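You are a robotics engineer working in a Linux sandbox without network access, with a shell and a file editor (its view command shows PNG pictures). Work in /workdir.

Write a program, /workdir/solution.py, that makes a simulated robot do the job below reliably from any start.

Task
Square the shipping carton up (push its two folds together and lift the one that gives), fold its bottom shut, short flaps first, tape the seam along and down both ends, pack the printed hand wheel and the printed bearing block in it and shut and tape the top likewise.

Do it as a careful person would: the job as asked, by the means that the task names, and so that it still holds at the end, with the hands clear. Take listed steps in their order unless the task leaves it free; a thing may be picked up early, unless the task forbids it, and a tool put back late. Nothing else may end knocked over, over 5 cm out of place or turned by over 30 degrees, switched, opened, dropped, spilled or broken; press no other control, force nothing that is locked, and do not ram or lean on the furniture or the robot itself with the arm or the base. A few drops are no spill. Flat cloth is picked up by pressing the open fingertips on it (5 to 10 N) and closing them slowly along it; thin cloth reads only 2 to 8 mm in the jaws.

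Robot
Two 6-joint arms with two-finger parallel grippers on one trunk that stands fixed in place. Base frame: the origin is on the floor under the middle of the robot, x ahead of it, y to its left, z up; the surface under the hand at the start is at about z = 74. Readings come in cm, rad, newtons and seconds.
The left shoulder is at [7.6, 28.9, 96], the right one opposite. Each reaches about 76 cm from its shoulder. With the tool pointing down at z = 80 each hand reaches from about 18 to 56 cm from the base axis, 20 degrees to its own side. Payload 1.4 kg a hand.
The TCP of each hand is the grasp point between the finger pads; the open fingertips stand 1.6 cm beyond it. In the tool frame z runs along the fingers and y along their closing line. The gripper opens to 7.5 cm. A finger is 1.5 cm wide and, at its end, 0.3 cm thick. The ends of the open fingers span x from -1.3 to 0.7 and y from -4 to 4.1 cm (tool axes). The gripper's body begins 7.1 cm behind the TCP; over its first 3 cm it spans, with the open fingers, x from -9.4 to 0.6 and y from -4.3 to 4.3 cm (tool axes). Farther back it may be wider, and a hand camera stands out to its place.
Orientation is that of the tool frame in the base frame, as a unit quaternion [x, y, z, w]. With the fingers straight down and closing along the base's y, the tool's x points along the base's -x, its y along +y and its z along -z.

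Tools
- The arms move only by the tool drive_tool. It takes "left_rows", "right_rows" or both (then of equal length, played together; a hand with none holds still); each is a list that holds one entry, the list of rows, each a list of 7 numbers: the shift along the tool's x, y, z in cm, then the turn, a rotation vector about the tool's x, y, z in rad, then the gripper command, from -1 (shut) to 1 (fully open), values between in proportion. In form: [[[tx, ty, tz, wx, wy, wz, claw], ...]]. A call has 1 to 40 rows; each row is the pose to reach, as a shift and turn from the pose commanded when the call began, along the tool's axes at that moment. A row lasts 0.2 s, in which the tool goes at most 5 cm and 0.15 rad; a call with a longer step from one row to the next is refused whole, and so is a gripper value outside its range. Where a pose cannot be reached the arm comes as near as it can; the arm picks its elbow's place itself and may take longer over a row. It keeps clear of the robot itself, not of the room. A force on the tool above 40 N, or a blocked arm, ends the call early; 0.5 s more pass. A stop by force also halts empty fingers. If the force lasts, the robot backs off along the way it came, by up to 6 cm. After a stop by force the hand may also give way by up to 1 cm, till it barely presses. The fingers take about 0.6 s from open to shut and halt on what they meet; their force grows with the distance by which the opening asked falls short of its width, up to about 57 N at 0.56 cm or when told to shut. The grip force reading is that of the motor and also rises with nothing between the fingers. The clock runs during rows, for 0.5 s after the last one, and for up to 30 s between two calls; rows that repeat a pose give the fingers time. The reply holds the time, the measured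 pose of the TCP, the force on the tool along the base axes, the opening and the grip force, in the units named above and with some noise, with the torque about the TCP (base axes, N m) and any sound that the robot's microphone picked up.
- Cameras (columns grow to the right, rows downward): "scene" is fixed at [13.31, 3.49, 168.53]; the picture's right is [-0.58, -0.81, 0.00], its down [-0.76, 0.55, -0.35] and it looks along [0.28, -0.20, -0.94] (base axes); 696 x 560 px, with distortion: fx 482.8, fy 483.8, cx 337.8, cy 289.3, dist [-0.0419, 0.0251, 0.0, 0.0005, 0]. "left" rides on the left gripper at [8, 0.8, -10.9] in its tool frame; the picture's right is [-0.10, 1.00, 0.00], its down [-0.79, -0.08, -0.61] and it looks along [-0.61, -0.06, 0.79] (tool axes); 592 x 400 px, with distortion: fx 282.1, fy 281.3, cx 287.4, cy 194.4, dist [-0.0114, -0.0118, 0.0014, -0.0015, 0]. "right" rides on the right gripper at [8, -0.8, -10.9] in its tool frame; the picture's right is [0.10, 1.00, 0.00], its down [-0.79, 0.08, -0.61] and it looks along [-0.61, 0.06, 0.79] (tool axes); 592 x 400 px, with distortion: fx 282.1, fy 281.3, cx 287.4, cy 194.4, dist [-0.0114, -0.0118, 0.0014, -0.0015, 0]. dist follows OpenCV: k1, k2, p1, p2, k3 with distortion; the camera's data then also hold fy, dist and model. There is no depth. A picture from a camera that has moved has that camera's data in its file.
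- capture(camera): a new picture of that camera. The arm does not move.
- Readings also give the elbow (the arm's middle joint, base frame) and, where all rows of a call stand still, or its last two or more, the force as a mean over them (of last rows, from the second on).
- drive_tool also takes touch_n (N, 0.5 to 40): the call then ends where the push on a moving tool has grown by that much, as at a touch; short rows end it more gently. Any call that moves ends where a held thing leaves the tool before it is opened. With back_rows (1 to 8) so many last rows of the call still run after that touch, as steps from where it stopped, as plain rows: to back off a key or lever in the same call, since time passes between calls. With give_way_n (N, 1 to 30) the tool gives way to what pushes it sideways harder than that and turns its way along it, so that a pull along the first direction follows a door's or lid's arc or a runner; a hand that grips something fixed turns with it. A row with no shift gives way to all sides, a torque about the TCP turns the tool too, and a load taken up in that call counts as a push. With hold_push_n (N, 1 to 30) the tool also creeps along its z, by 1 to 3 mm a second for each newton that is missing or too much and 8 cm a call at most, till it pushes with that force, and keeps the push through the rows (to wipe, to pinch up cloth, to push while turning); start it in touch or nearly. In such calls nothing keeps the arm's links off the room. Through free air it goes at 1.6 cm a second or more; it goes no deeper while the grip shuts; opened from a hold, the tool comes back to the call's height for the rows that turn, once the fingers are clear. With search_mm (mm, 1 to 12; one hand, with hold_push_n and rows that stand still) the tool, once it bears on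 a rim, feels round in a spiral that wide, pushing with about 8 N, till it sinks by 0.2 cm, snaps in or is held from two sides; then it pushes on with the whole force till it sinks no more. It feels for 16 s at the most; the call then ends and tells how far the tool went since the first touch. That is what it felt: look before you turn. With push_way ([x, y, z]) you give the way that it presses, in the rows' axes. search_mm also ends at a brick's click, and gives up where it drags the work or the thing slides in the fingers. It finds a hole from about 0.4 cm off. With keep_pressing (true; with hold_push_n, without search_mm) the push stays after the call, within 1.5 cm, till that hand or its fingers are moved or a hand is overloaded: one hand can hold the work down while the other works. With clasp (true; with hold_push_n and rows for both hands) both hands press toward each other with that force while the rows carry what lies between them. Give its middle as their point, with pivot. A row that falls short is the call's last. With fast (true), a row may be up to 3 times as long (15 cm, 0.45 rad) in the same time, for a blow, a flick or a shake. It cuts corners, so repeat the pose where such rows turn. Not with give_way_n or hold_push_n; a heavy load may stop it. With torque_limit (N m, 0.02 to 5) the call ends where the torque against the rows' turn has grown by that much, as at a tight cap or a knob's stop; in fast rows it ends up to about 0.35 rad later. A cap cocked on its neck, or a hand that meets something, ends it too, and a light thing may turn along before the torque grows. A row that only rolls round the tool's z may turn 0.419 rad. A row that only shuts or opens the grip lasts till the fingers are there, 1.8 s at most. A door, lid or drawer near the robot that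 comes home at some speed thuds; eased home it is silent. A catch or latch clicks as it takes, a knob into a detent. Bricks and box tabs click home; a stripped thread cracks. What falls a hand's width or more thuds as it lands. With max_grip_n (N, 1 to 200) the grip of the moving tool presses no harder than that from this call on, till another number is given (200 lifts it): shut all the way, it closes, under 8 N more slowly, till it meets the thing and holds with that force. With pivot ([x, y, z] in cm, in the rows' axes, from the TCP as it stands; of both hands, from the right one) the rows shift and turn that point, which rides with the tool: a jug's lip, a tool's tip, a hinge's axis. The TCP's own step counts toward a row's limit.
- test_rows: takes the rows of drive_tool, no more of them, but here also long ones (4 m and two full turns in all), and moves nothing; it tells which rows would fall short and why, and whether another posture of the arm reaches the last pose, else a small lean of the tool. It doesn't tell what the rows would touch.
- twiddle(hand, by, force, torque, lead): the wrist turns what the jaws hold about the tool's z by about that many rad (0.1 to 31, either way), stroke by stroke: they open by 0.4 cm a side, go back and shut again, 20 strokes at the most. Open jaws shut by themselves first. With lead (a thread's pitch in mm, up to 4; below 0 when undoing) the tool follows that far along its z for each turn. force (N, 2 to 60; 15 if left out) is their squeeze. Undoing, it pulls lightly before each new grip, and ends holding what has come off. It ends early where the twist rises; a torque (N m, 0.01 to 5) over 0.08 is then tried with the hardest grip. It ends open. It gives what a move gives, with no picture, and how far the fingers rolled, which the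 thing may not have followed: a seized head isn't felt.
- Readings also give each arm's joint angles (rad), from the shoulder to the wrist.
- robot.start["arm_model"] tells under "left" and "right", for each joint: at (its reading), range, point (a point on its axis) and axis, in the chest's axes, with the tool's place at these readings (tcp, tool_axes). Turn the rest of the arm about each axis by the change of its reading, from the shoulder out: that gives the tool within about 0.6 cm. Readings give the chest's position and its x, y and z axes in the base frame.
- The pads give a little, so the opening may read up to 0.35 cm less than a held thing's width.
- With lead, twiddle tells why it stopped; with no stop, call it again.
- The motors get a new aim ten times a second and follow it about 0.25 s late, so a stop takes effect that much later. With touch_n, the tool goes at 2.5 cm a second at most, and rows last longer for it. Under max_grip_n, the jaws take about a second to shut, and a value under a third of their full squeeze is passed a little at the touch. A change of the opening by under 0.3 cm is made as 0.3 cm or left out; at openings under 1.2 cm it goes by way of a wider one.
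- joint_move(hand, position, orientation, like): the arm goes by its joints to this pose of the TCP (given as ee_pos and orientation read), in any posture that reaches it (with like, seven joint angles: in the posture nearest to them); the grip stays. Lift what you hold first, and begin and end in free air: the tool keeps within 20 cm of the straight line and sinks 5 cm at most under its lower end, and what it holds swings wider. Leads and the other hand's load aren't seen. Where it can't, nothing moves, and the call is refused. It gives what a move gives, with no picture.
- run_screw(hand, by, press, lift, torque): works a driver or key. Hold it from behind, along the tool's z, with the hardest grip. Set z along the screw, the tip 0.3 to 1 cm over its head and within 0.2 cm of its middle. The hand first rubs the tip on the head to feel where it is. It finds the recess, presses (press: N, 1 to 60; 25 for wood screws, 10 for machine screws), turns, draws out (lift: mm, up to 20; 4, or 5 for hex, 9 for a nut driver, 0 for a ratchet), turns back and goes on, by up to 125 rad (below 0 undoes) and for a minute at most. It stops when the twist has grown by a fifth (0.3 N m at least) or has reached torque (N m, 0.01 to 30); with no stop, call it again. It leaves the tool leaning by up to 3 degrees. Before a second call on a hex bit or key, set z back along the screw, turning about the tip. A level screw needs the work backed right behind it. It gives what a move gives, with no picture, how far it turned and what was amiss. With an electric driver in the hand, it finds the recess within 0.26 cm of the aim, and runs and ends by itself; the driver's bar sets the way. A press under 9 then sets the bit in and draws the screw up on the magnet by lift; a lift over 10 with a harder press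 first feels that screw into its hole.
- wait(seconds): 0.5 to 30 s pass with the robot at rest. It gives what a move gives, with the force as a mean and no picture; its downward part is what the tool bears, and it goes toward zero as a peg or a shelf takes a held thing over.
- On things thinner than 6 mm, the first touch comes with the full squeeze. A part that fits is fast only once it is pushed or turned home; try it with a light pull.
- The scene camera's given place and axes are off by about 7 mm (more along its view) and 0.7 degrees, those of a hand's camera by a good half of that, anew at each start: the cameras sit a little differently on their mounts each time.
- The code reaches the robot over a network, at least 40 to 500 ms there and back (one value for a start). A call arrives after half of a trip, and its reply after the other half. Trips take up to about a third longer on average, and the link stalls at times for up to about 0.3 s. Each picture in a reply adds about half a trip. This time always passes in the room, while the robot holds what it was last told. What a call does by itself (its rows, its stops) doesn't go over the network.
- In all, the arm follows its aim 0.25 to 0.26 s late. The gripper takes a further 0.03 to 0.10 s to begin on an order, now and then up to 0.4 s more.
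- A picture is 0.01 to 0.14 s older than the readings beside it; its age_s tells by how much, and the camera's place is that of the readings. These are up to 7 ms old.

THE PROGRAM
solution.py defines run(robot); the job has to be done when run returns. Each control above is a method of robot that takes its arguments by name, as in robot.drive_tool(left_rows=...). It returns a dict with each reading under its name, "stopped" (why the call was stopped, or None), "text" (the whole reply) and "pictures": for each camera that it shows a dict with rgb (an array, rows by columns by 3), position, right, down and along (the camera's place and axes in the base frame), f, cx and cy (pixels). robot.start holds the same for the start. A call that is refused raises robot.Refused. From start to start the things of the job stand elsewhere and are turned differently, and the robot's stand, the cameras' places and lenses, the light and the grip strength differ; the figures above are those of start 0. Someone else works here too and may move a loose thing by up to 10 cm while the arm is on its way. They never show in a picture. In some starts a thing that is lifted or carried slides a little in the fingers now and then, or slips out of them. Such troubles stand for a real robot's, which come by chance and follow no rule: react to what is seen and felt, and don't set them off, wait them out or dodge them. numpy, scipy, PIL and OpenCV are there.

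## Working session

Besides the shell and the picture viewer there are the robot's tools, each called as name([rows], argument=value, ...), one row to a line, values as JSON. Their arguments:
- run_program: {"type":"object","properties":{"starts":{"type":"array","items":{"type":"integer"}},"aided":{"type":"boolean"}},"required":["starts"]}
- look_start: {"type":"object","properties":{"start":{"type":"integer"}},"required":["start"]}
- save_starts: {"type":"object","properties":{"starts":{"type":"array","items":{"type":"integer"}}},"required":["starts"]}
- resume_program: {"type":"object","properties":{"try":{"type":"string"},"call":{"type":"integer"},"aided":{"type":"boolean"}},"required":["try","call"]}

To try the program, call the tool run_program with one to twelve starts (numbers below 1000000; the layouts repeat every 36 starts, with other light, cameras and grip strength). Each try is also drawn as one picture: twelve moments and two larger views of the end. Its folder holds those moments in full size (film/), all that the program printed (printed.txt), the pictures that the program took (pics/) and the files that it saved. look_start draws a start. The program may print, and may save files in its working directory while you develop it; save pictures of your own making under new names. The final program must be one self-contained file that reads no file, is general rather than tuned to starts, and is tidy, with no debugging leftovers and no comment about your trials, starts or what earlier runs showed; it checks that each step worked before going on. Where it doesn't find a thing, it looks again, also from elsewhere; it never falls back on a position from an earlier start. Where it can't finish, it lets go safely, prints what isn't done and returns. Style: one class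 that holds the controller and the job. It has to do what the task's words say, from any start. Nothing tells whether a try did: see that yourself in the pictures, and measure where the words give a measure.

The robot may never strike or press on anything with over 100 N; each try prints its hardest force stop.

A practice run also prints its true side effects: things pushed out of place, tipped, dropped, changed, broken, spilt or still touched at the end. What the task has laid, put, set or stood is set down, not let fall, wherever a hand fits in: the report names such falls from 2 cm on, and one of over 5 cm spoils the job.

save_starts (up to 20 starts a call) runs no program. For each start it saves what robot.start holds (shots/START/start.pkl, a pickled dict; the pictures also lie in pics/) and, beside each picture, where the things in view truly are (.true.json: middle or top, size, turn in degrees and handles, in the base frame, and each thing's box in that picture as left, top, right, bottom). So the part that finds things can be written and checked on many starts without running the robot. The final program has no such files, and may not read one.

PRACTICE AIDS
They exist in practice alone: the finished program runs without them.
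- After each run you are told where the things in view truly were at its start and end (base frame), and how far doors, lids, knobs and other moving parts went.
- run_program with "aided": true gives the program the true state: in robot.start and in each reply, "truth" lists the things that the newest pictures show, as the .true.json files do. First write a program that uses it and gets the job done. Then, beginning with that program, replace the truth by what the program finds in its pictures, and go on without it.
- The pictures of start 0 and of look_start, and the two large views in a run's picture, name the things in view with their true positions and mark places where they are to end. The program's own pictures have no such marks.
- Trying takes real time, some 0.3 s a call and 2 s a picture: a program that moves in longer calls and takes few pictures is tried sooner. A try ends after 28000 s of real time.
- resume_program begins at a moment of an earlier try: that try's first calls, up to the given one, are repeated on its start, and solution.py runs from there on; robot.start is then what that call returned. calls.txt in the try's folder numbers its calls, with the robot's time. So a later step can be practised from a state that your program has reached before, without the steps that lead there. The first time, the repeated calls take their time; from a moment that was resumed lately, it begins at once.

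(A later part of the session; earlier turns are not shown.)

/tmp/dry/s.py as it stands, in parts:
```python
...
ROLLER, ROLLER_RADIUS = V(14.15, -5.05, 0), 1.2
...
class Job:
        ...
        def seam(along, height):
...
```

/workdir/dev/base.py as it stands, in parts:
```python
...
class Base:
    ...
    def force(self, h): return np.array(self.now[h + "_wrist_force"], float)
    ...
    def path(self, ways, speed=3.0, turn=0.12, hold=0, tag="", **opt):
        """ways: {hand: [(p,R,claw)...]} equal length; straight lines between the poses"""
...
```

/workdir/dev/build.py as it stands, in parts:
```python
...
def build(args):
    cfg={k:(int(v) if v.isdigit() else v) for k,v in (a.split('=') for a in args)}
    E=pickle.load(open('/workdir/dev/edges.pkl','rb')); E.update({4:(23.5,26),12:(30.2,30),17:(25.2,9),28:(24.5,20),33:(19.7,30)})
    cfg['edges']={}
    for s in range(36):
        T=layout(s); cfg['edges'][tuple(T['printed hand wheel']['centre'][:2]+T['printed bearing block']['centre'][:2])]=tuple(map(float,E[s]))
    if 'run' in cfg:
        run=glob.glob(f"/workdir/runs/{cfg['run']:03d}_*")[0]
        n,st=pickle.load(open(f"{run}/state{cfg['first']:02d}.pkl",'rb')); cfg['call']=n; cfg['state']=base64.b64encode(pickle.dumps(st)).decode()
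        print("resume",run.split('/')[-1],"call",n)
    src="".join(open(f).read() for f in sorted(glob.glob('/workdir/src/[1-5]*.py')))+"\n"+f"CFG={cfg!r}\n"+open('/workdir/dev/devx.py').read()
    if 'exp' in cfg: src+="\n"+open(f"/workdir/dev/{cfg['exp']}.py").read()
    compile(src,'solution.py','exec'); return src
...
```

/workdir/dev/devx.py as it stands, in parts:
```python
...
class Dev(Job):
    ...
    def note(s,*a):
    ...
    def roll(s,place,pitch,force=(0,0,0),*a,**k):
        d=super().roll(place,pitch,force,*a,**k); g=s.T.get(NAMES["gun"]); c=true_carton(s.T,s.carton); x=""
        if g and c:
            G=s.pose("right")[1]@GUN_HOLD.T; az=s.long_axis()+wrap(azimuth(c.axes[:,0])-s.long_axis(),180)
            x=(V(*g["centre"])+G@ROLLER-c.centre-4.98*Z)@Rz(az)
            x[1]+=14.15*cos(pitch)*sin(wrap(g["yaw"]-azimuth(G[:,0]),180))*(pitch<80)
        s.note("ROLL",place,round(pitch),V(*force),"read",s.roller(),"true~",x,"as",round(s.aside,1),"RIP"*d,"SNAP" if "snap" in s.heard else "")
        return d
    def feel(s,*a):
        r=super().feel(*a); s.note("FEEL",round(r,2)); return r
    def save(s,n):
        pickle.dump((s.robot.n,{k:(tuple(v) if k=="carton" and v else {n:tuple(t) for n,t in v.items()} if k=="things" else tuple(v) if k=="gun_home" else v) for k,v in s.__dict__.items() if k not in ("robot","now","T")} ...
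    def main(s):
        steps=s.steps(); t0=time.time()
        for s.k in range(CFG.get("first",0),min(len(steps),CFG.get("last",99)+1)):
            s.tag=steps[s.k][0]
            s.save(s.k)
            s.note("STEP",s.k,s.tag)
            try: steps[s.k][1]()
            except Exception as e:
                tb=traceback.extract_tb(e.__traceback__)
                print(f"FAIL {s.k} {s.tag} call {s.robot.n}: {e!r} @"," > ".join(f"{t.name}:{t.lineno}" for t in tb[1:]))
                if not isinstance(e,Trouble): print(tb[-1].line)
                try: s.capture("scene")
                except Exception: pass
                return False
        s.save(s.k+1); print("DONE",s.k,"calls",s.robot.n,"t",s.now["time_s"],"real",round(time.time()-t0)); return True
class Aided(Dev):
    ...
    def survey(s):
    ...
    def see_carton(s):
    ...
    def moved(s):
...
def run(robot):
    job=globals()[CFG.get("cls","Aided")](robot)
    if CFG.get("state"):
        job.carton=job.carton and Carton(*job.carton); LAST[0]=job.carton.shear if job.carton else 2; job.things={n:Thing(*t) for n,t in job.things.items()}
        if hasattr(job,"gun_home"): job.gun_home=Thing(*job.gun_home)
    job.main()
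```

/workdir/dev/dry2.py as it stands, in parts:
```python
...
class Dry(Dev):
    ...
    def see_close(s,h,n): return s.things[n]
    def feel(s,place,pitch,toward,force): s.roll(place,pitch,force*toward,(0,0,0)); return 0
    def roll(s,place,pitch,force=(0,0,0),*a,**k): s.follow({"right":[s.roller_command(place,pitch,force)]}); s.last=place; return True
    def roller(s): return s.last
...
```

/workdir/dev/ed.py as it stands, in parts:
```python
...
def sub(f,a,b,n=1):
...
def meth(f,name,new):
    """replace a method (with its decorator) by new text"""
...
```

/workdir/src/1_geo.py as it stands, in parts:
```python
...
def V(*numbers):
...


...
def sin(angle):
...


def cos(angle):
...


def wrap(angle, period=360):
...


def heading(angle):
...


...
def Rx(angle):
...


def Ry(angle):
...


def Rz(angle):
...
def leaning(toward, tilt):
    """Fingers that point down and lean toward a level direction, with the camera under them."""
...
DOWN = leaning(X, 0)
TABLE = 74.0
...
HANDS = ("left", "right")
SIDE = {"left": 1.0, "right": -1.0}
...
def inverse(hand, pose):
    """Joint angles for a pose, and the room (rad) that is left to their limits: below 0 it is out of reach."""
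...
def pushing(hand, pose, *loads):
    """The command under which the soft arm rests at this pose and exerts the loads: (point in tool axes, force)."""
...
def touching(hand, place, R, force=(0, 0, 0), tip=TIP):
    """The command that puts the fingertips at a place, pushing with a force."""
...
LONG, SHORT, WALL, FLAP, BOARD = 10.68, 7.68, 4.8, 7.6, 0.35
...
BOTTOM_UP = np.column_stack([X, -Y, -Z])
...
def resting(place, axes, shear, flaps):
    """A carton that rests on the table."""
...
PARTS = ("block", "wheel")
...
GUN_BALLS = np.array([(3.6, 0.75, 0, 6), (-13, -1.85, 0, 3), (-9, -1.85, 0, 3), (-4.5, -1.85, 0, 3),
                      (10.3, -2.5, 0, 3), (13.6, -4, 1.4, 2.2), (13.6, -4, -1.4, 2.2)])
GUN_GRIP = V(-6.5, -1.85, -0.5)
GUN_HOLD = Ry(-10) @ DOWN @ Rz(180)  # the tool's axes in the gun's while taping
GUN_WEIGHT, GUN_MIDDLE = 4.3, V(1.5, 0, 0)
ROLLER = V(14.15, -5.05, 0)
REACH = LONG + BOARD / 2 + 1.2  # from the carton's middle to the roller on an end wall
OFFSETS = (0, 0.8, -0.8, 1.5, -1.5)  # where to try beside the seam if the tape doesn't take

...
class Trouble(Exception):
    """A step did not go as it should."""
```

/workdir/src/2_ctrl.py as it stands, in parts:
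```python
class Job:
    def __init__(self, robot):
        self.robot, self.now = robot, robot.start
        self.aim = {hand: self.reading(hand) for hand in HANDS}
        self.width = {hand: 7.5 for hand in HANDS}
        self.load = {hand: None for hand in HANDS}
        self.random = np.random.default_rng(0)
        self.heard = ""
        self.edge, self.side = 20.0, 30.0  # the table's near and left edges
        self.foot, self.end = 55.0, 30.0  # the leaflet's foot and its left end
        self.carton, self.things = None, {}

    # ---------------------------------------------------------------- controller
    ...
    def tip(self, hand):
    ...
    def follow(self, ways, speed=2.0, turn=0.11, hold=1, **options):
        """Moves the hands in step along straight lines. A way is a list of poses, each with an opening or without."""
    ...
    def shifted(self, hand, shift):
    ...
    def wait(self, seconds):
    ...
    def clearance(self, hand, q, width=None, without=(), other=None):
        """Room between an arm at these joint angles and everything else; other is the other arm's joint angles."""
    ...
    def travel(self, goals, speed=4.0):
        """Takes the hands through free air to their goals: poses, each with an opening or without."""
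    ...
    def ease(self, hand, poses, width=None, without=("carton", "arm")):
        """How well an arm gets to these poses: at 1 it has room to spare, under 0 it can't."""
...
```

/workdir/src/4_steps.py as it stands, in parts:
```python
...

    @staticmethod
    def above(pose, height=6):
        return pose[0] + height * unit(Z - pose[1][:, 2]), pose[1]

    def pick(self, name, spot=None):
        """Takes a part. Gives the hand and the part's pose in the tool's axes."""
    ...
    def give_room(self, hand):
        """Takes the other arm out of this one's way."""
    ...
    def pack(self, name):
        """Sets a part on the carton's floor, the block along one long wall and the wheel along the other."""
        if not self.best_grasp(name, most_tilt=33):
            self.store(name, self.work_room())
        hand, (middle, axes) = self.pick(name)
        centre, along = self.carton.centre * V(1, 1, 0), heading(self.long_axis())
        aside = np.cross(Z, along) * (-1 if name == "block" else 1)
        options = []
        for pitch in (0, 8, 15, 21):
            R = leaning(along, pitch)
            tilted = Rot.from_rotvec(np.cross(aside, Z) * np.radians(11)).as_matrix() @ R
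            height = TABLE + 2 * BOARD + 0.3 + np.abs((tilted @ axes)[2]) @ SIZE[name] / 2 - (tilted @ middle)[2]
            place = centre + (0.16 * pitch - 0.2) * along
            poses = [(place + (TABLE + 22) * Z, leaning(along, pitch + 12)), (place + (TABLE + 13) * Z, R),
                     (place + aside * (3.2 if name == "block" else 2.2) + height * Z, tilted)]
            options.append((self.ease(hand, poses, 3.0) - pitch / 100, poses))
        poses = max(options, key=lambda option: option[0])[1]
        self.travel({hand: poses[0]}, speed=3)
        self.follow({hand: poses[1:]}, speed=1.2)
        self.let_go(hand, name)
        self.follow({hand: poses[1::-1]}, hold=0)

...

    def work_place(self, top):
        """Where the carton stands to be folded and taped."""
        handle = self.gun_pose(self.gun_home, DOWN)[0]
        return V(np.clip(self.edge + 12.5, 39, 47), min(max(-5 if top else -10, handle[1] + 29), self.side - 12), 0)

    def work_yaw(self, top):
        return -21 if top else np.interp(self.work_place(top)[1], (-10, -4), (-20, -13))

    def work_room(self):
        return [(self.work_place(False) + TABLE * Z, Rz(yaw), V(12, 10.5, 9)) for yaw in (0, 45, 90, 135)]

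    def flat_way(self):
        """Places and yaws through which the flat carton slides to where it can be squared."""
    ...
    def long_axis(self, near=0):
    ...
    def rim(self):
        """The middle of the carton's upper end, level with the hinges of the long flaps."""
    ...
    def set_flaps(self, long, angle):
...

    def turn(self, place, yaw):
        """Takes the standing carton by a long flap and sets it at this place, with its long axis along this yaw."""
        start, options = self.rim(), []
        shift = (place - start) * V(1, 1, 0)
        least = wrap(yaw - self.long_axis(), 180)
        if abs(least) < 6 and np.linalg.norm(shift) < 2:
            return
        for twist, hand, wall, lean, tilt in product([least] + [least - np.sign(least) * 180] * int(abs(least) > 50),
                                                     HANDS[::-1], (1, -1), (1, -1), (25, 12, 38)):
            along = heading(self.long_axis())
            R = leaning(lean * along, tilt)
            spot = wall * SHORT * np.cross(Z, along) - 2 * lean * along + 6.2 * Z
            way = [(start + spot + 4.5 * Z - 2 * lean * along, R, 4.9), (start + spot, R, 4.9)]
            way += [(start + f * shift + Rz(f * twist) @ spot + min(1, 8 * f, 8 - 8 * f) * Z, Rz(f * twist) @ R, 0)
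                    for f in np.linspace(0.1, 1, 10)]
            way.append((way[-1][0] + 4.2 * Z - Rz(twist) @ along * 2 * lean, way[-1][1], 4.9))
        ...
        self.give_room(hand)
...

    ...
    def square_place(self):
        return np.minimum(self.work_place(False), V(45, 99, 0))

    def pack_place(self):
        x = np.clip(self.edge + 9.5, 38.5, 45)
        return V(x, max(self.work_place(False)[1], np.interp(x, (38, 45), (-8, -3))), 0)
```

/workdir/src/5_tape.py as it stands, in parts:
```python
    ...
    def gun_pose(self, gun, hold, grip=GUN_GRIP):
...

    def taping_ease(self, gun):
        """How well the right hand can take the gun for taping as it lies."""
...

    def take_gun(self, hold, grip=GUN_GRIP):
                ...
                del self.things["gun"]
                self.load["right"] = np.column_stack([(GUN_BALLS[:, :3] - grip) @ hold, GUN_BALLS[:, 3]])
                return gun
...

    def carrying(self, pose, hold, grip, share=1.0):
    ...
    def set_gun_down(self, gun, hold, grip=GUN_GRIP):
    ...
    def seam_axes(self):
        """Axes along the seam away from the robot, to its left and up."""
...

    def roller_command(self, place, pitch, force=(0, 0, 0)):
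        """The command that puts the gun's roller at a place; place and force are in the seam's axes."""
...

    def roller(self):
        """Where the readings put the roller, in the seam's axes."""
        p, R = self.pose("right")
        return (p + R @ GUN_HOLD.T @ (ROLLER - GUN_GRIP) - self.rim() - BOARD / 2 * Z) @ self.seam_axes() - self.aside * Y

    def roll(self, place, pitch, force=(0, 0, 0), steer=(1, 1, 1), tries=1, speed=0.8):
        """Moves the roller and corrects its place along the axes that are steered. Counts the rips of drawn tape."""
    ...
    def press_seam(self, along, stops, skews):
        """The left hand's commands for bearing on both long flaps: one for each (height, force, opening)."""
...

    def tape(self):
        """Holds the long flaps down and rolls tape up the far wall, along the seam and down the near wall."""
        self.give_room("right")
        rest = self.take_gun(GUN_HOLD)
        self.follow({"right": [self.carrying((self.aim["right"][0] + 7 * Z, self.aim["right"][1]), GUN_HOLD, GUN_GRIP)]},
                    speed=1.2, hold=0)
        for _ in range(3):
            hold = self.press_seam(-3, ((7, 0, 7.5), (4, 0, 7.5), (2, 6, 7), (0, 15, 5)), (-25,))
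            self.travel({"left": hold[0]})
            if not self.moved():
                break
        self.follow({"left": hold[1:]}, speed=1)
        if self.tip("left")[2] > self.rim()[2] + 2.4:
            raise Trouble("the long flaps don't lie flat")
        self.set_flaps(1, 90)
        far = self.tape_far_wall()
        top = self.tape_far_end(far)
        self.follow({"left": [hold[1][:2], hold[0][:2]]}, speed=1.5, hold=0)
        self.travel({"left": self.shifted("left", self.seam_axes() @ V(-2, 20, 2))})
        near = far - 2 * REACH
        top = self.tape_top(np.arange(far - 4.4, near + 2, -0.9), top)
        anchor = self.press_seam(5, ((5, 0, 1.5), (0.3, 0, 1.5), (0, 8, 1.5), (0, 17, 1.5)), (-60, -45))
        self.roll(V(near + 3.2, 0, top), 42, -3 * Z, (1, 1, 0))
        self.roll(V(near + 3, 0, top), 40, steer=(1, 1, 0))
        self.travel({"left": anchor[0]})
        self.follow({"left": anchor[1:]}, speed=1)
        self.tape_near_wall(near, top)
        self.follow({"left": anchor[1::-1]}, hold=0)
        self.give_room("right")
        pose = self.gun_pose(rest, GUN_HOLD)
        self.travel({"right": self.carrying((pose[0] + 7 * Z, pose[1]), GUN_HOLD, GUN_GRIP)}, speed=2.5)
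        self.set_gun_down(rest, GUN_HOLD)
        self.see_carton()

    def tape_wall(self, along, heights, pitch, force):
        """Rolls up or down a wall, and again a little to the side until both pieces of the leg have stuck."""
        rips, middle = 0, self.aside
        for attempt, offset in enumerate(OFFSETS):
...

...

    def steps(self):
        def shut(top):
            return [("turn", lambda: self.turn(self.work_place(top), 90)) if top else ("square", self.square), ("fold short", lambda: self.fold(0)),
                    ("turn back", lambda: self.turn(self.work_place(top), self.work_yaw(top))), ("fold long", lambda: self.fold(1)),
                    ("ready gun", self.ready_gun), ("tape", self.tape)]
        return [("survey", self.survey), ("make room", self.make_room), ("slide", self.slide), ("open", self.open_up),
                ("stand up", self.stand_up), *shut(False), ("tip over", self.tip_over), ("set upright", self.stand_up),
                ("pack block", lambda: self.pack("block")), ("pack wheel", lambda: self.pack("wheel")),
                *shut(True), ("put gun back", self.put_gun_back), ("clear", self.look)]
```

```bash
cd /workdir && python3 - <<'E'
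import sys; sys.path.insert(0,'dev')
from ed import *
f='src/4_steps.py'
meth(f,'work_place','''
    def plan_stands(self):
        """Chooses where the carton stands to be taped, bottom up and top up: a place and a yaw for each."""
        found, handle = self.carton, self.gun_pose(self.gun_home, DOWN)[0]
        self.load["right"] = self.gun_load(GUN_HOLD, GUN_GRIP)
        least = min(max(handle[1] + 29, -11), self.side - 12)
        for top in (False, True):
            def stand(x, y, yaw):
                self.carton = resting((x, y), Rz(yaw) @ (np.eye(3) if top else BOTTOM_UP), 90, (90, 90, 90 * top, 0))
            options = []
            for x, y, yaw in product(max(self.edge + 11.5, 39) + np.arange(0, 7, 1.5), least + np.arange(0, 10, 3), range(-36, -10, 4)):
                if y <= self.side - 12:
                    stand(x, y, yaw)
                    solved = [inverse("right", self.roller_pose(V(along, beside, height), pitch)) for along, beside, height, pitch in GUN_WAY]
                    room = self.clearance("right", np.array([q for q, _ in solved]), 2.2, ("carton", "arm", "gun", *PARTS)).min()
                    merit = min(room, 12 * min(reach for _, reach in solved) - 1, 2)
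                    options.append((merit - 0.04 * y + 0.02 * yaw - 0.05 * x, x, y, yaw))
            load, self.load["right"] = self.load["right"], None
            for _, x, y, yaw in sorted(options, reverse=True):
                stand(x, y, yaw - 5)
                if self.fold_way("left", True)[0] > 0.3:
                    break
            self.stands[top], self.load["right"] = (V(x, y, 0), yaw), load
        self.carton, self.load["right"] = found, None
''')
meth(f,'work_yaw','')
meth(f,'work_room','''
    def work_room(self):
        return [(place + TABLE * Z, Rz(yaw), V(12, 10.5, 9)) for place, _ in self.stands.values() for yaw in (0, 45, 90, 135)]
''')
sub(f,"np.minimum(self.work_place(False), V(45, 99, 0))","np.minimum(self.stands[False][0], V(45, 99, 0))")
sub(f,"max(self.work_place(False)[1], np.interp","max(self.stands[True][0][1], np.interp")
meth(f,'fold','''
    def fold_way(self, hand, long):
        """Ease, and poses in and out, for one hand to fold the flap on its side."""
        inward = -SIDE[hand] * heading(self.long_axis(0) + 90 if long else self.long_axis(90))
        hinge = self.rim() - inward * SHORT if long else self.rim() - inward * LONG - 0.4 * Z

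        def stop(skew, angle, radius, tilt, moment, gap=0.6):
            normal = inward * cos(angle) - Z * sin(angle)
            place = hinge + radius * (inward * sin(angle) + Z * cos(angle)) - gap * normal
            return (*touching(hand, place, Ry(-skew) @ leaning(inward, tilt), normal * moment / radius), 1.5)
        if long:
            stops = [(0, 5.8, 52, 0, 4), (0, 5.8, 52, 0, 1), (10, 5.8, 52, 8), (25, 5.6, 52, 16), (45, 5.2, 52, 24),
                     (60, 5, 52, 26), (75, 4.8, 52, 27), (90, 4.6, 52, 29)]
            back = [(75, 4.8, 52, 16), (60, 5, 52, 8), (40, 5.3, 52, 0), (20, 5.5, 52, 0, 3)]
        else:
            stops = [(0, 5.8, 50, 0, 4), (0, 5.8, 50, 0, 1), (10, 5.8, 50, 6), (25, 5.8, 50, 12), (45, 5.6, 45, 18),
                     (60, 5.3, 40, 19), (75, 5, 35, 20), (90, 4.5, 32, 21), (105, 4.2, 30, 22), (120, 4, 27, 22),
                     (135, 4, 25, 24), (145, 4, 23, 24)]
            back = [(135, 4, 25, 8), (110, 4.3, 28, 4), (90, 4.5, 32, 0), (60, 5, 40, 0), (30, 5.5, 45, 0, 3)]
        options = []
        for skew in range(0, 41, 8):
            way_in, way_out = [stop(skew, *s) for s in stops], [stop(skew, *s) for s in back]
            options.append((self.ease(hand, way_in + way_out, 1.5, ("carton", "arm", *PARTS)) - skew / 200, way_in, way_out))
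        return max(options, key=lambda option: option[0])

    def fold(self, long):
        """Both hands fold a pair of flaps in from the sides, so that the pushes cancel."""
        ways = {hand: self.fold_way(hand, long) for hand in HANDS}
        self.travel({hand: ways[hand][1][0] for hand in HANDS})
        if self.moved():
            return self.fold(long)
        self.follow({hand: ways[hand][1][1:] for hand in HANDS}, speed=1)
        self.wait(25 if long else 4)
        self.follow({hand: ways[hand][2] for hand in HANDS}, speed=1.2, hold=0)
        self.set_flaps(long, 53 if long else 90)
        self.see_carton()
''')
sub(f,"""        if abs(least) < 6 and np.linalg.norm(shift) < 2:
            return
""","")
sub(f,"""    def turn(self, place, yaw):
""","""    def bring(self, place, yaw):
        for _ in range(4):
            if abs(wrap(yaw - self.long_axis(), 180)) < 4.5 and np.linalg.norm((place - self.rim())[:2]) < 1.8:
                return
            self.turn(place, yaw)

    def turn(self, place, yaw):
""")
f='src/5_tape.py'
sub(f,"self.load[\"right\"] = np.column_stack([(GUN_BALLS[:, :3] - grip) @ hold, GUN_BALLS[:, 3]])","self.load[\"right\"] = self.gun_load(hold, grip)")
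sub(f,"    def taping_ease(","""    @staticmethod
    def gun_load(hold, grip):
        return np.column_stack([(GUN_BALLS[:, :3] - grip) @ hold, GUN_BALLS[:, 3]])

    def taping_ease(""")
meth(f,'roller_command','''
    def roller_pose(self, place, pitch):
        """The hand's pose that puts the gun's roller at a place, given in the seam's axes from the middle of the top."""
        gun = self.seam_axes() @ Ry(pitch) @ Rx(90)
        return self.rim() + BOARD / 2 * Z + self.seam_axes() @ place + gun @ (GUN_GRIP - ROLLER), gun @ GUN_HOLD

    def roller_command(self, place, pitch, force=(0, 0, 0)):
        return pushing("right", self.roller_pose(place + self.trim + self.offset, pitch),
                       ((GUN_MIDDLE - GUN_GRIP) @ GUN_HOLD, GUN_WEIGHT * Z),
                       ((ROLLER - GUN_GRIP) @ GUN_HOLD, self.seam_axes() @ force))
''')
sub(f,"@ self.seam_axes() - self.aside * Y","@ self.seam_axes() - self.offset")
meth(f,'tape','''
    def tape(self):
        """Holds the long flaps down and rolls tape up the far wall, along the seam and down the near wall."""
        self.give_room("right")
        rest = self.take_gun(GUN_HOLD)
        self.follow({"right": [self.carrying((self.aim["right"][0] + 7 * Z, self.aim["right"][1]), GUN_HOLD, GUN_GRIP)]},
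                    speed=1.2, hold=0)
        for _ in range(3):
            hold = self.press_seam(-3, ((7, 0, 7.5), (4, 0, 7.5), (2, 6, 7), (0, 15, 5)), (-25,))
            self.travel({"left": hold[0]})
            if not self.moved():
                break
        self.follow({"left": hold[1:]}, speed=1)
        if self.tip("left")[2] > self.rim()[2] + 2.4:
            raise Trouble("the long flaps don't lie flat")
        self.set_flaps(1, 90)
        self.feel_for_carton()
        self.tape_wall(REACH, 88, -4.5 * X, (-2.6, -4, -5.2, -4, -2.6, -0.9))
        self.tape_far_end()
        self.follow({"left": [hold[1][:2], hold[0][:2]]}, speed=1.5, hold=0)
        self.travel({"left": self.shifted("left", self.seam_axes() @ V(-2, 20, 2))})
        self.tape_top(np.arange(7.6, -7.8, -0.9))
        self.roll_top(-7.7, 2)
        anchor = self.press_seam(5, ((5, 0, 1.5), (0.3, 0, 1.5), (0, 8, 1.5), (0, 17, 1.5)), (-60, -45))
        self.travel({"left": anchor[0]})
        self.follow({"left": anchor[1:]}, speed=1)
        self.tape_near_end()
        self.tape_wall(-REACH, 36, V(4.2, 0, -0.5), (-2.6, -1.2, -2.6, -4, -5.2))
        self.roll(V(-REACH - 2, 0, -5), 46, steer=(0, 0, 0))
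        self.follow({"right": [self.roller_command(V(-REACH - 2, 0, 8), 60)]}, speed=1.5)
        self.follow({"left": anchor[1::-1]}, hold=0)
        self.give_room("right")
        pose = self.gun_pose(rest, GUN_HOLD)
        self.travel({"right": self.carrying((pose[0] + 7 * Z, pose[1]), GUN_HOLD, GUN_GRIP)}, speed=2.5)
        self.set_gun_down(rest, GUN_HOLD)
        self.see_carton()
''')
meth(f,'feel','''
    def feel(self, place, pitch, toward, force=2.5):
        """Pushes the gun on a face of the carton that it should meet at this place, and corrects the offset by that."""
        for depth in (0, 1.5, 3):
            self.roll(place + depth * toward, pitch, force * toward, 1 - np.abs(toward))
            beyond = (self.roller() - place) @ toward
            if beyond < depth + 0.6:
                self.offset = self.offset + beyond * toward
                return
        raise Trouble("the gun does not meet the carton")
''')
meth(f,'tape_far_wall','''
    def feel_for_carton(self):
        """Touches the carton's top, side and far wall with the gun, to learn how far off the readings are."""
        self.trim, self.offset, beside = np.zeros(3), np.zeros(3), -(SHORT + BOARD / 2 + 3.4)
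        self.travel({"right": self.roller_command(V(7.5, -7, 5), 86)}, speed=2.5)
        self.roll(V(7.5, -7, 3.2), 86)
        self.feel(V(7.5, -7, ROLLER_RADIUS), 86, -Z, 3.5)
        clear = V(7.5, beside - 2.5, -3)
        self.follow({"right": [self.roller_command(place, 86) for place in (V(7.5, -7, 3), clear + 6 * Z)]}, hold=0)
        self.roll(clear, 86)
        self.feel(V(7.5, beside, -3), 86, Y)
        self.follow({"right": [self.roller_command(place, 87) for place in (clear, V(REACH + 2, beside - 2, -3))]}, hold=0)
        self.roll(V(REACH + 2, 0, -3), 88, tries=2, speed=1.5)
        self.feel(V(REACH, 0, -3), 88, -X)
''')
meth(f,'tape_wall','''
    def tape_wall(self, along, pitch, force, heights):
        """Rolls up and down a wall, and again a little to the side until the tape rips all the way."""
        middle, total = self.offset[1], 0
        for attempt, aside in enumerate(ASIDE):
            self.offset[1] = middle + aside
            if attempt:
                self.roll(V(along + np.sign(along) * 0.8, 0, heights[0]), pitch, tries=2)
            rips = sum(self.roll(V(along, 0, height), pitch, force, (0, 1, 1)) for height in heights)
            total += rips
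            if rips >= 3:
                return
        if total < 4:
            raise Trouble("the tape does not take on the end wall")
        self.offset[1] = middle
''')
meth(f,'tape_far_end','''
    def roll_top(self, along, force=7):
        """Rolls to a place on the seam. Gives the count of rips, or None if the roller has dropped over an edge."""
        pitch = np.interp(along, (-11, -9.5, -7, -2, 3, 9), (36, 42, 50, 65, 78, 83))
        rips = self.roll(V(along, 0, ROLLER_RADIUS), pitch, -force * Z, (1, 1, 0))
        drop = ROLLER_RADIUS + 0.5 - self.roller()[2]
        if drop < 1:
            self.offset[2] -= drop
            return rips

    def land(self, along, pitch):
        """Sets the roller on the seam from above."""
        self.roll(V(along, 0, 3.2), pitch, tries=2)
        self.roll(V(along, 0, ROLLER_RADIUS), pitch, -3.5 * Z, (1, 1, 0))
        self.offset[2] += self.roller()[2] - ROLLER_RADIUS

    def tape_far_end(self):
        """Lifts the roller over the far edge, sets it down and rolls back to that edge."""
        def climb():
            self.trim[0] = 0
            self.roll(V(REACH + 0.8, 0, -0.5), 88, steer=(0, 1, 0))
            self.roll(V(REACH + 0.3, 0, 3.2), 86, tries=2)
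            self.land(7.6, 83)
        climb()
        for along in (7.6, 8.4, 9.1, 9.7, 10.2):
            if self.roll_top(along) is None:
                return climb()
''')
meth(f,'tape_top','''
    def tape_top(self, stops):
        """Rolls along the seam. Where the tape stops ripping, it goes back and tries a little to the side."""
        k, last, attempt, middle = 0, 1, 0, self.offset[1]
        while k < len(stops):
            if self.roll_top(stops[k]) and k >= last:
                last, attempt, middle = k, 0, self.offset[1]
            k += 1
            if k - last > 3:
                attempt = (attempt + 1) % len(ASIDE)
                self.offset[1] = middle + ASIDE[attempt]
                k, last = (last + 1, last) if attempt else (k, k - 1)
''')
meth(f,'tape_near_wall','''
    def tape_near_end(self):
        """Rolls on until the roller drops over the near edge, and feels for the wall below it."""
        for along in np.arange(-7.7, -15, -0.7):
            if self.roll_top(along, 6) is None:
                break
        else:
            raise Trouble("the gun does not find the near edge")
        self.offset[0] += self.roller()[0] + REACH - 0.6
        self.trim[0] = 0
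        self.roll(V(-REACH - 1.2, 0, -1.5), 36, steer=(1, 1, 0))
        self.roll(V(-REACH - 1.2, 0, -3), 36, tries=2)
        self.feel(V(-REACH, 0, -3), 36, X)
''')
meth(f,'steps','''
    def steps(self):
        def shut(top):
            return [("turn", lambda: self.bring(self.stands[top][0], 90)) if top else ("square", self.square), ("fold short", lambda: self.fold(0)),
                    ("turn back", lambda: self.bring(*self.stands[top])), ("fold long", lambda: self.fold(1)),
                    ("ready gun", self.ready_gun), ("tape", self.tape)]
        return [("survey", lambda: (self.survey(), self.plan_stands())), ("make room", self.make_room), ("slide", self.slide), ("open", self.open_up),
                ("stand up", self.stand_up), *shut(False), ("tip over", self.tip_over), ("set upright", self.stand_up),
                ("pack block", lambda: self.pack("block")), ("pack wheel", lambda: self.pack("wheel")),
                *shut(True), ("put gun back", self.put_gun_back), ("clear", self.look)]
''')
sub('src/1_geo.py','''ROLLER = V(14.15, -5.05, 0)
REACH = LONG + BOARD / 2 + 1.2  # from the carton's middle to the roller on an end wall
OFFSETS = (0, 0.8, -0.8, 1.5, -1.5)''','''ROLLER, ROLLER_RADIUS = V(14.15, -5.05, 0), 1.2
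REACH = LONG + 2.2  # from the carton's middle to the roller on an end wall
# The roller's outermost places (along, beside and over the seam) and the gun's pitch there.
GUN_WAY = ((7.5, -14, -3, 86), (15, 0, -3, 88), (13, 0, -5.2, 88), (13.5, 0, 3, 86), (-14.5, 0, -1, 36), (-13, 0, -5.2, 36))
ASIDE = (0, 0.8, -0.8, 1.5, -1.5)''')
sub('src/2_ctrl.py',"        self.carton, self.things = None, {}\n","        self.carton, self.things, self.gun_home, self.stands = None, {}, None, {}\n        self.trim, self.offset = np.zeros(3), np.zeros(3)  # of the roller: command against reading, reading against truth\n")
sub('dev/devx.py','"as",round(s.aside,1)','"off",s.offset')
sub('dev/devx.py','r=super().feel(*a); s.note("FEEL",round(r,2)); return r','super().feel(*a); s.note("FEEL",s.offset)')
sub('dev/devx.py','''"read",s.roller(),''','''"read",s.roller()+s.offset,''')
sub('dev/devx.py','''    def save(s,n):''','''    def plan_stands(s):
        super().plan_stands(); print("stands",s.stands[0],s.stands[1])
    def save(s,n):''')
sub('dev/dry2.py','''    def feel(s,place,pitch,toward,force): s.roll(place,pitch,force*toward,(0,0,0)); return 0''','''    def feel(s,place,pitch,toward,force=2.5): s.roll(place,pitch,force*toward,(0,0,0))''')
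sub('dev/dry2.py','''s.last=place; return True''','''s.last=place+(.5*Z if force[2]<-5 else 0)-(2*Z+1.5*X if place[0]<-11 and force[2]<-5 else 0); return True''')
E
time python3 dev/dry2.py 2>&1 | cut -c1-330
```

```text
multiprocessing.pool.RemoteTraceback: 
"""
Traceback (most recent call last):
  File "/workdir/dev/dry2.py", line 75, in one
    with contextlib.redirect_stdout(io.StringIO()) as f: j.main()
                                                         ~~~~~~^^
  File "/tmp/dry/s.py", line 1290, in main
    s.save(s.k)
    ~~~~~~^^^^^
  File "/tmp/dry/s.py", line 1285, in save
    pickle.dump((s.robot.n,{k:(tuple(v) if k=="carton" and v else {n:tuple(t) for n,t in v.items()} if k=="things" else tuple(v) if k=="gun_home" else v) for k,v in s.__dict__.items() if k not in ("robot","now","T")}),open(f"state{n:02d}.pkl","wb"))
                                                                                                                        ~~~~~^^^
TypeError: 'NoneType' object is not iterable
"""

The above exception was the direct cause of the following exception:

Traceback (most recent call last):
  File "/workdir/dev/dry2.py", line 81, in <module>
    for r in p.imap(one,[int(a) for a in sys.argv[1:]] or range(36)): print(r,flush=True)
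             ~~~~~~^^^^^^^^^^^^^^^^^^^^^^^^^^^^^^^^^^^^^^^^^^^^^^^^^
TypeError: 'NoneType' object is not iterable
real	0m0.654s
user	0m0.681s
sys	0m0.112s
```

```bash
cd /workdir && sed -i 's/tuple(v) if k=="gun_home" else v/tuple(v) if k=="gun_home" and v else v/; s/if hasattr(job,"gun_home"): job.gun_home/if job.gun_home: job.gun_home/' dev/devx.py && sed -i 's/super().plan_stands(); print("stands",s.stands\[0\],s.stands\[1\])/super().plan_stands(); print("st",*[f"{p[0]:.0f},{p[1]:.0f},{y}" for p,y in s.stands.values()],end=" ")/; s/print("DONE",s.k,"calls",s.robot.n,"t",s.now\["time_s"\],"real",round(time.time()-t0))/print("DONE",s.k,s.robot.n,"t",round(s.now["time_s"]),"real",round(time.time()-t0))/' dev/devx.py; time python3 dev/dry2.py 2>&1 | cut -c1-330
```

```text
0 w[34.  3.]>[56. 13.]r2 b[46.  3.]>[27. 13.]r1 st 42,-2,-16 45,-11,-36 DONE 22 306 t 759 real 6 11tip ov:arms=-1.11 20tape:arms=-0.05
1 b[39.  0.]>[47. 10.]r2 st 44,-11,-32 39,-11,-24 DONE 22 299 t 743 real 4 11tip ov:arms=-1.09 20tape:rtrunk=-0.28
2 b[36. 21.]>[32. 23.]r2 st 40,1,-12 39,-8,-24 DONE 22 298 t 766 real 5 11tip ov:arms=-1.12 20tape:rtrunk=-0.22
3 b[42.  3.]>[62.  6.]r1 w[31.  0.]>[30.  3.]r1 st 44,-11,-32 45,-5,-20 DONE 22 309 t 769 real 5 11tip ov:arms=-1.09 14pack w:rtrunk=-0.04
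4 w[36. 18.]>[33. 18.]r2 b[45. 17.]>[52. 20.]r2 st 42,-2,-16 45,-11,-36 DONE 22 305 t 792 real 5 11tip ov:arms=-1.11 20tape:arms=-0.05
5 w[30.  2.]>[59.  8.]r3 b[54. -5.]>[27.  4.]r-1 st 42,-2,-16 45,-11,-36 DONE 22 308 t 768 real 4 11tip ov:arms=-1.11 20tape:arms=-0.05
6 w[46.  1.]>[53.  7.]r2 b[37. -2.]>[34.  7.]r2 st 42,-11,-32 47,-11,-36 DONE 22 309 t 774 real 5 11tip ov:arms=-0.89 20tape:arms=-3.06
7 b[48.  9.]>[54. 16.]r2 st 42,-2,-16 45,-11,-36 DONE 22 299 t 742 real 5 11tip ov:arms=-1.11 20tape:arms=-0.05
8 w[52. 10.]>[58. 11.]r2 b[44.  4.]>[62.  4.]r1 st 42,-2,-16 48,-11,-36 DONE 22 307 t 755 real 5 11tip ov:arms=-1.17 20tape:arms=-1.91
9 b[46. 10.]>[52. 16.]r2 w[36.  9.]>[34. 14.]r2 st 42,-2,-16 45,-2,-16 DONE 22 306 t 749 real 4 11tip ov:arms=-1.11
10 w[59.  1.]>[54. 10.]r5 st 44,-11,-32 48,-11,-36 DONE 22 299 t 744 real 5 10tape:arms=-1.68 11tip ov:arms=-1.21 20tape:arms=-1.91
11 w[44.  3.]>[38.  6.]r2 st 46,-11,-32 48,-11,-36 FAIL 13 pack block call 165: Trouble('the block is out of reach') @ <lambda>:1188 > pack:573 > store:44 > store:546 > pick:507 5square:lqR=-0.01 10tape:arms=-1.47 11tip ov:arms=-1.23
12  st 42,-2,-16 48,-11,-36 DONE 22 291 t 731 real 4 11tip ov:arms=-1.18 20tape:arms=-1.94
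13 b[54.  8.]>[55. 15.]r2 st 42,-2,-16 45,-5,-20 DONE 22 299 t 745 real 5 11tip ov:arms=-1.11
14  st 42,-2,-16 39,-11,-24 DONE 22 291 t 727 real 4 11tip ov:arms=-1.11 20tape:rtrunk=-0.28
15  st 42,-2,-16 45,-11,-28 DONE 22 291 t 732 real 4 11tip ov:arms=-1.11 20tape:arms=-0.07
16 w[58.  4.]>[62.  5.]r2 b[32.  2.]>[28.  4.]r-2 st 42,-2,-16 45,-2,-16 FAIL 13 pack block call 173: Trouble('the block is out of reach') @ <lambda>:1188 > pack:573 > store:44 > store:546 > pick:507 11tip ov:arms=-1.11
17 w[38.  2.]>[29.  4.]r2 b[54.  0.]>[62.  6.]r2 st 44,-11,-32 45,-8,-24 DONE 22 307 t 773 real 5 11tip ov:arms=-1.09 20tape:arms=-0.18
18 b[47. 11.]>[56. 14.]r2 w[36.  9.]>[30. 14.]r2 st 42,-2,-16 45,-11,-28 DONE 22 303 t 750 real 4 11tip ov:arms=-1.11 20tape:arms=-0.07
19 w[46.  7.]>[28. 11.]r1 b[32. -2.]>[62. 11.]r2 st 42,-2,-16 45,-2,-16 DONE 22 306 t 755 real 4 1make r:ltrunk=-0.24 11tip ov:arms=-1.11
20 b[36.  4.]>[62.  3.]r1 w[ 49. -10.]>[30.  5.]r-0 b[62.  3.]>[ 30. -28.]r2 st 44,-11,-32 45,-5,-20 DONE 22 315 t 785 real 5 11tip ov:arms=-1.09
21 b[55. 13.]>[56. 18.]r3 w[32.  1.]>[30. 18.]r2 st 42,-2,-16 45,-2,-16 DONE 22 305 t 742 real 4 11tip ov:arms=-1.11
22  st 47,-11,-32 48,-11,-36 DONE 22 289 t 731 real 4 5square:lqR=-0.01 7turn b:lqR=-0.03 10tape:arms=-1.44 11tip ov:arms=-0.94 12set up:rqR=-0.11 20tape:arms=-2.06
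23  st 42,-2,-16 45,-5,-20 DONE 22 289 t 723 real 4 11tip ov:arms=-1.11
24 b[68. -1.]>[41. 10.]r2 st 45,-11,-32 48,-11,-36 DONE 22 301 t 761 real 4 5square:lqR=-0.01 10tape:arms=-1.47 11tip ov:arms=-1.22 20tape:arms=-2.03
25 w[38.  5.]>[59.  9.]r2 b[63. -6.]>[56.  4.]r-2 st 42,-2,-16 48,-11,-36 DONE 22 308 t 769 real 4 11tip ov:arms=-1.18 20tape:arms=-1.95
26 b[47. -2.]>[29.  6.]r0 w[34. -6.]>[61.  6.]r2 st 44,-11,-32 45,-5,-20 DONE 22 300 t 750 real 4 11tip ov:arms=-1.09
27 w[33.  9.]>[33. 15.]r2 st 42,-2,-16 45,-11,-28 DONE 22 299 t 742 real 4 11tip ov:arms=-1.11 20tape:arms=-0.07
28 b[41. 10.]>[30. 16.]r2 st 42,-2,-16 45,-2,-16 DONE 22 298 t 730 real 4 11tip ov:arms=-1.11
29 b[43. 17.]>[43. 21.]r2 st 42,-2,-16 45,-2,-16 DONE 22 297 t 729 real 4 11tip ov:arms=-1.11
30 b[41.  3.]>[58. 14.]r3 st 42,-2,-16 47,-11,-36 DONE 22 299 t 742 real 4 11tip ov:arms=-1.16 20tape:arms=-3.00
31 b[48.  8.]>[52. 16.]r2 st 42,-2,-16 45,-11,-36 DONE 22 299 t 738 real 4 11tip ov:arms=-1.11 20tape:arms=-0.05
32 b[58.  8.]>[55. 16.]r2 w[37.  5.]>[30. 14.]r2 st 42,-2,-16 45,-2,-16 DONE 22 306 t 751 real 4 11tip ov:arms=-1.11
33  st 42,-11,-36 39,-11,-24 DONE 22 291 t 720 real 4 11tip ov:arms=-1.09 20tape:rleaf=-0.52 20tape:rtrunk=-0.28
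34 w[37.  2.]>[58.  6.]r2 b[55. -5.]>[54.  3.]r-3 st 41,-2,-16 47,-11,-36 DONE 22 307 t 755 real 4 11tip ov:arms=-1.17 20tape:arms=-3.11
35 w[50.  3.]>[58.  8.]r2 b[43.  2.]>[54. 10.]r-2 st 42,-2,-16 48,-11,-36 DONE 22 307 t 753 real 4 11tip ov:arms=-1.17 20tape:arms=-1.91
real	1m18.911s
user	2m33.126s
sys	0m0.858s
```

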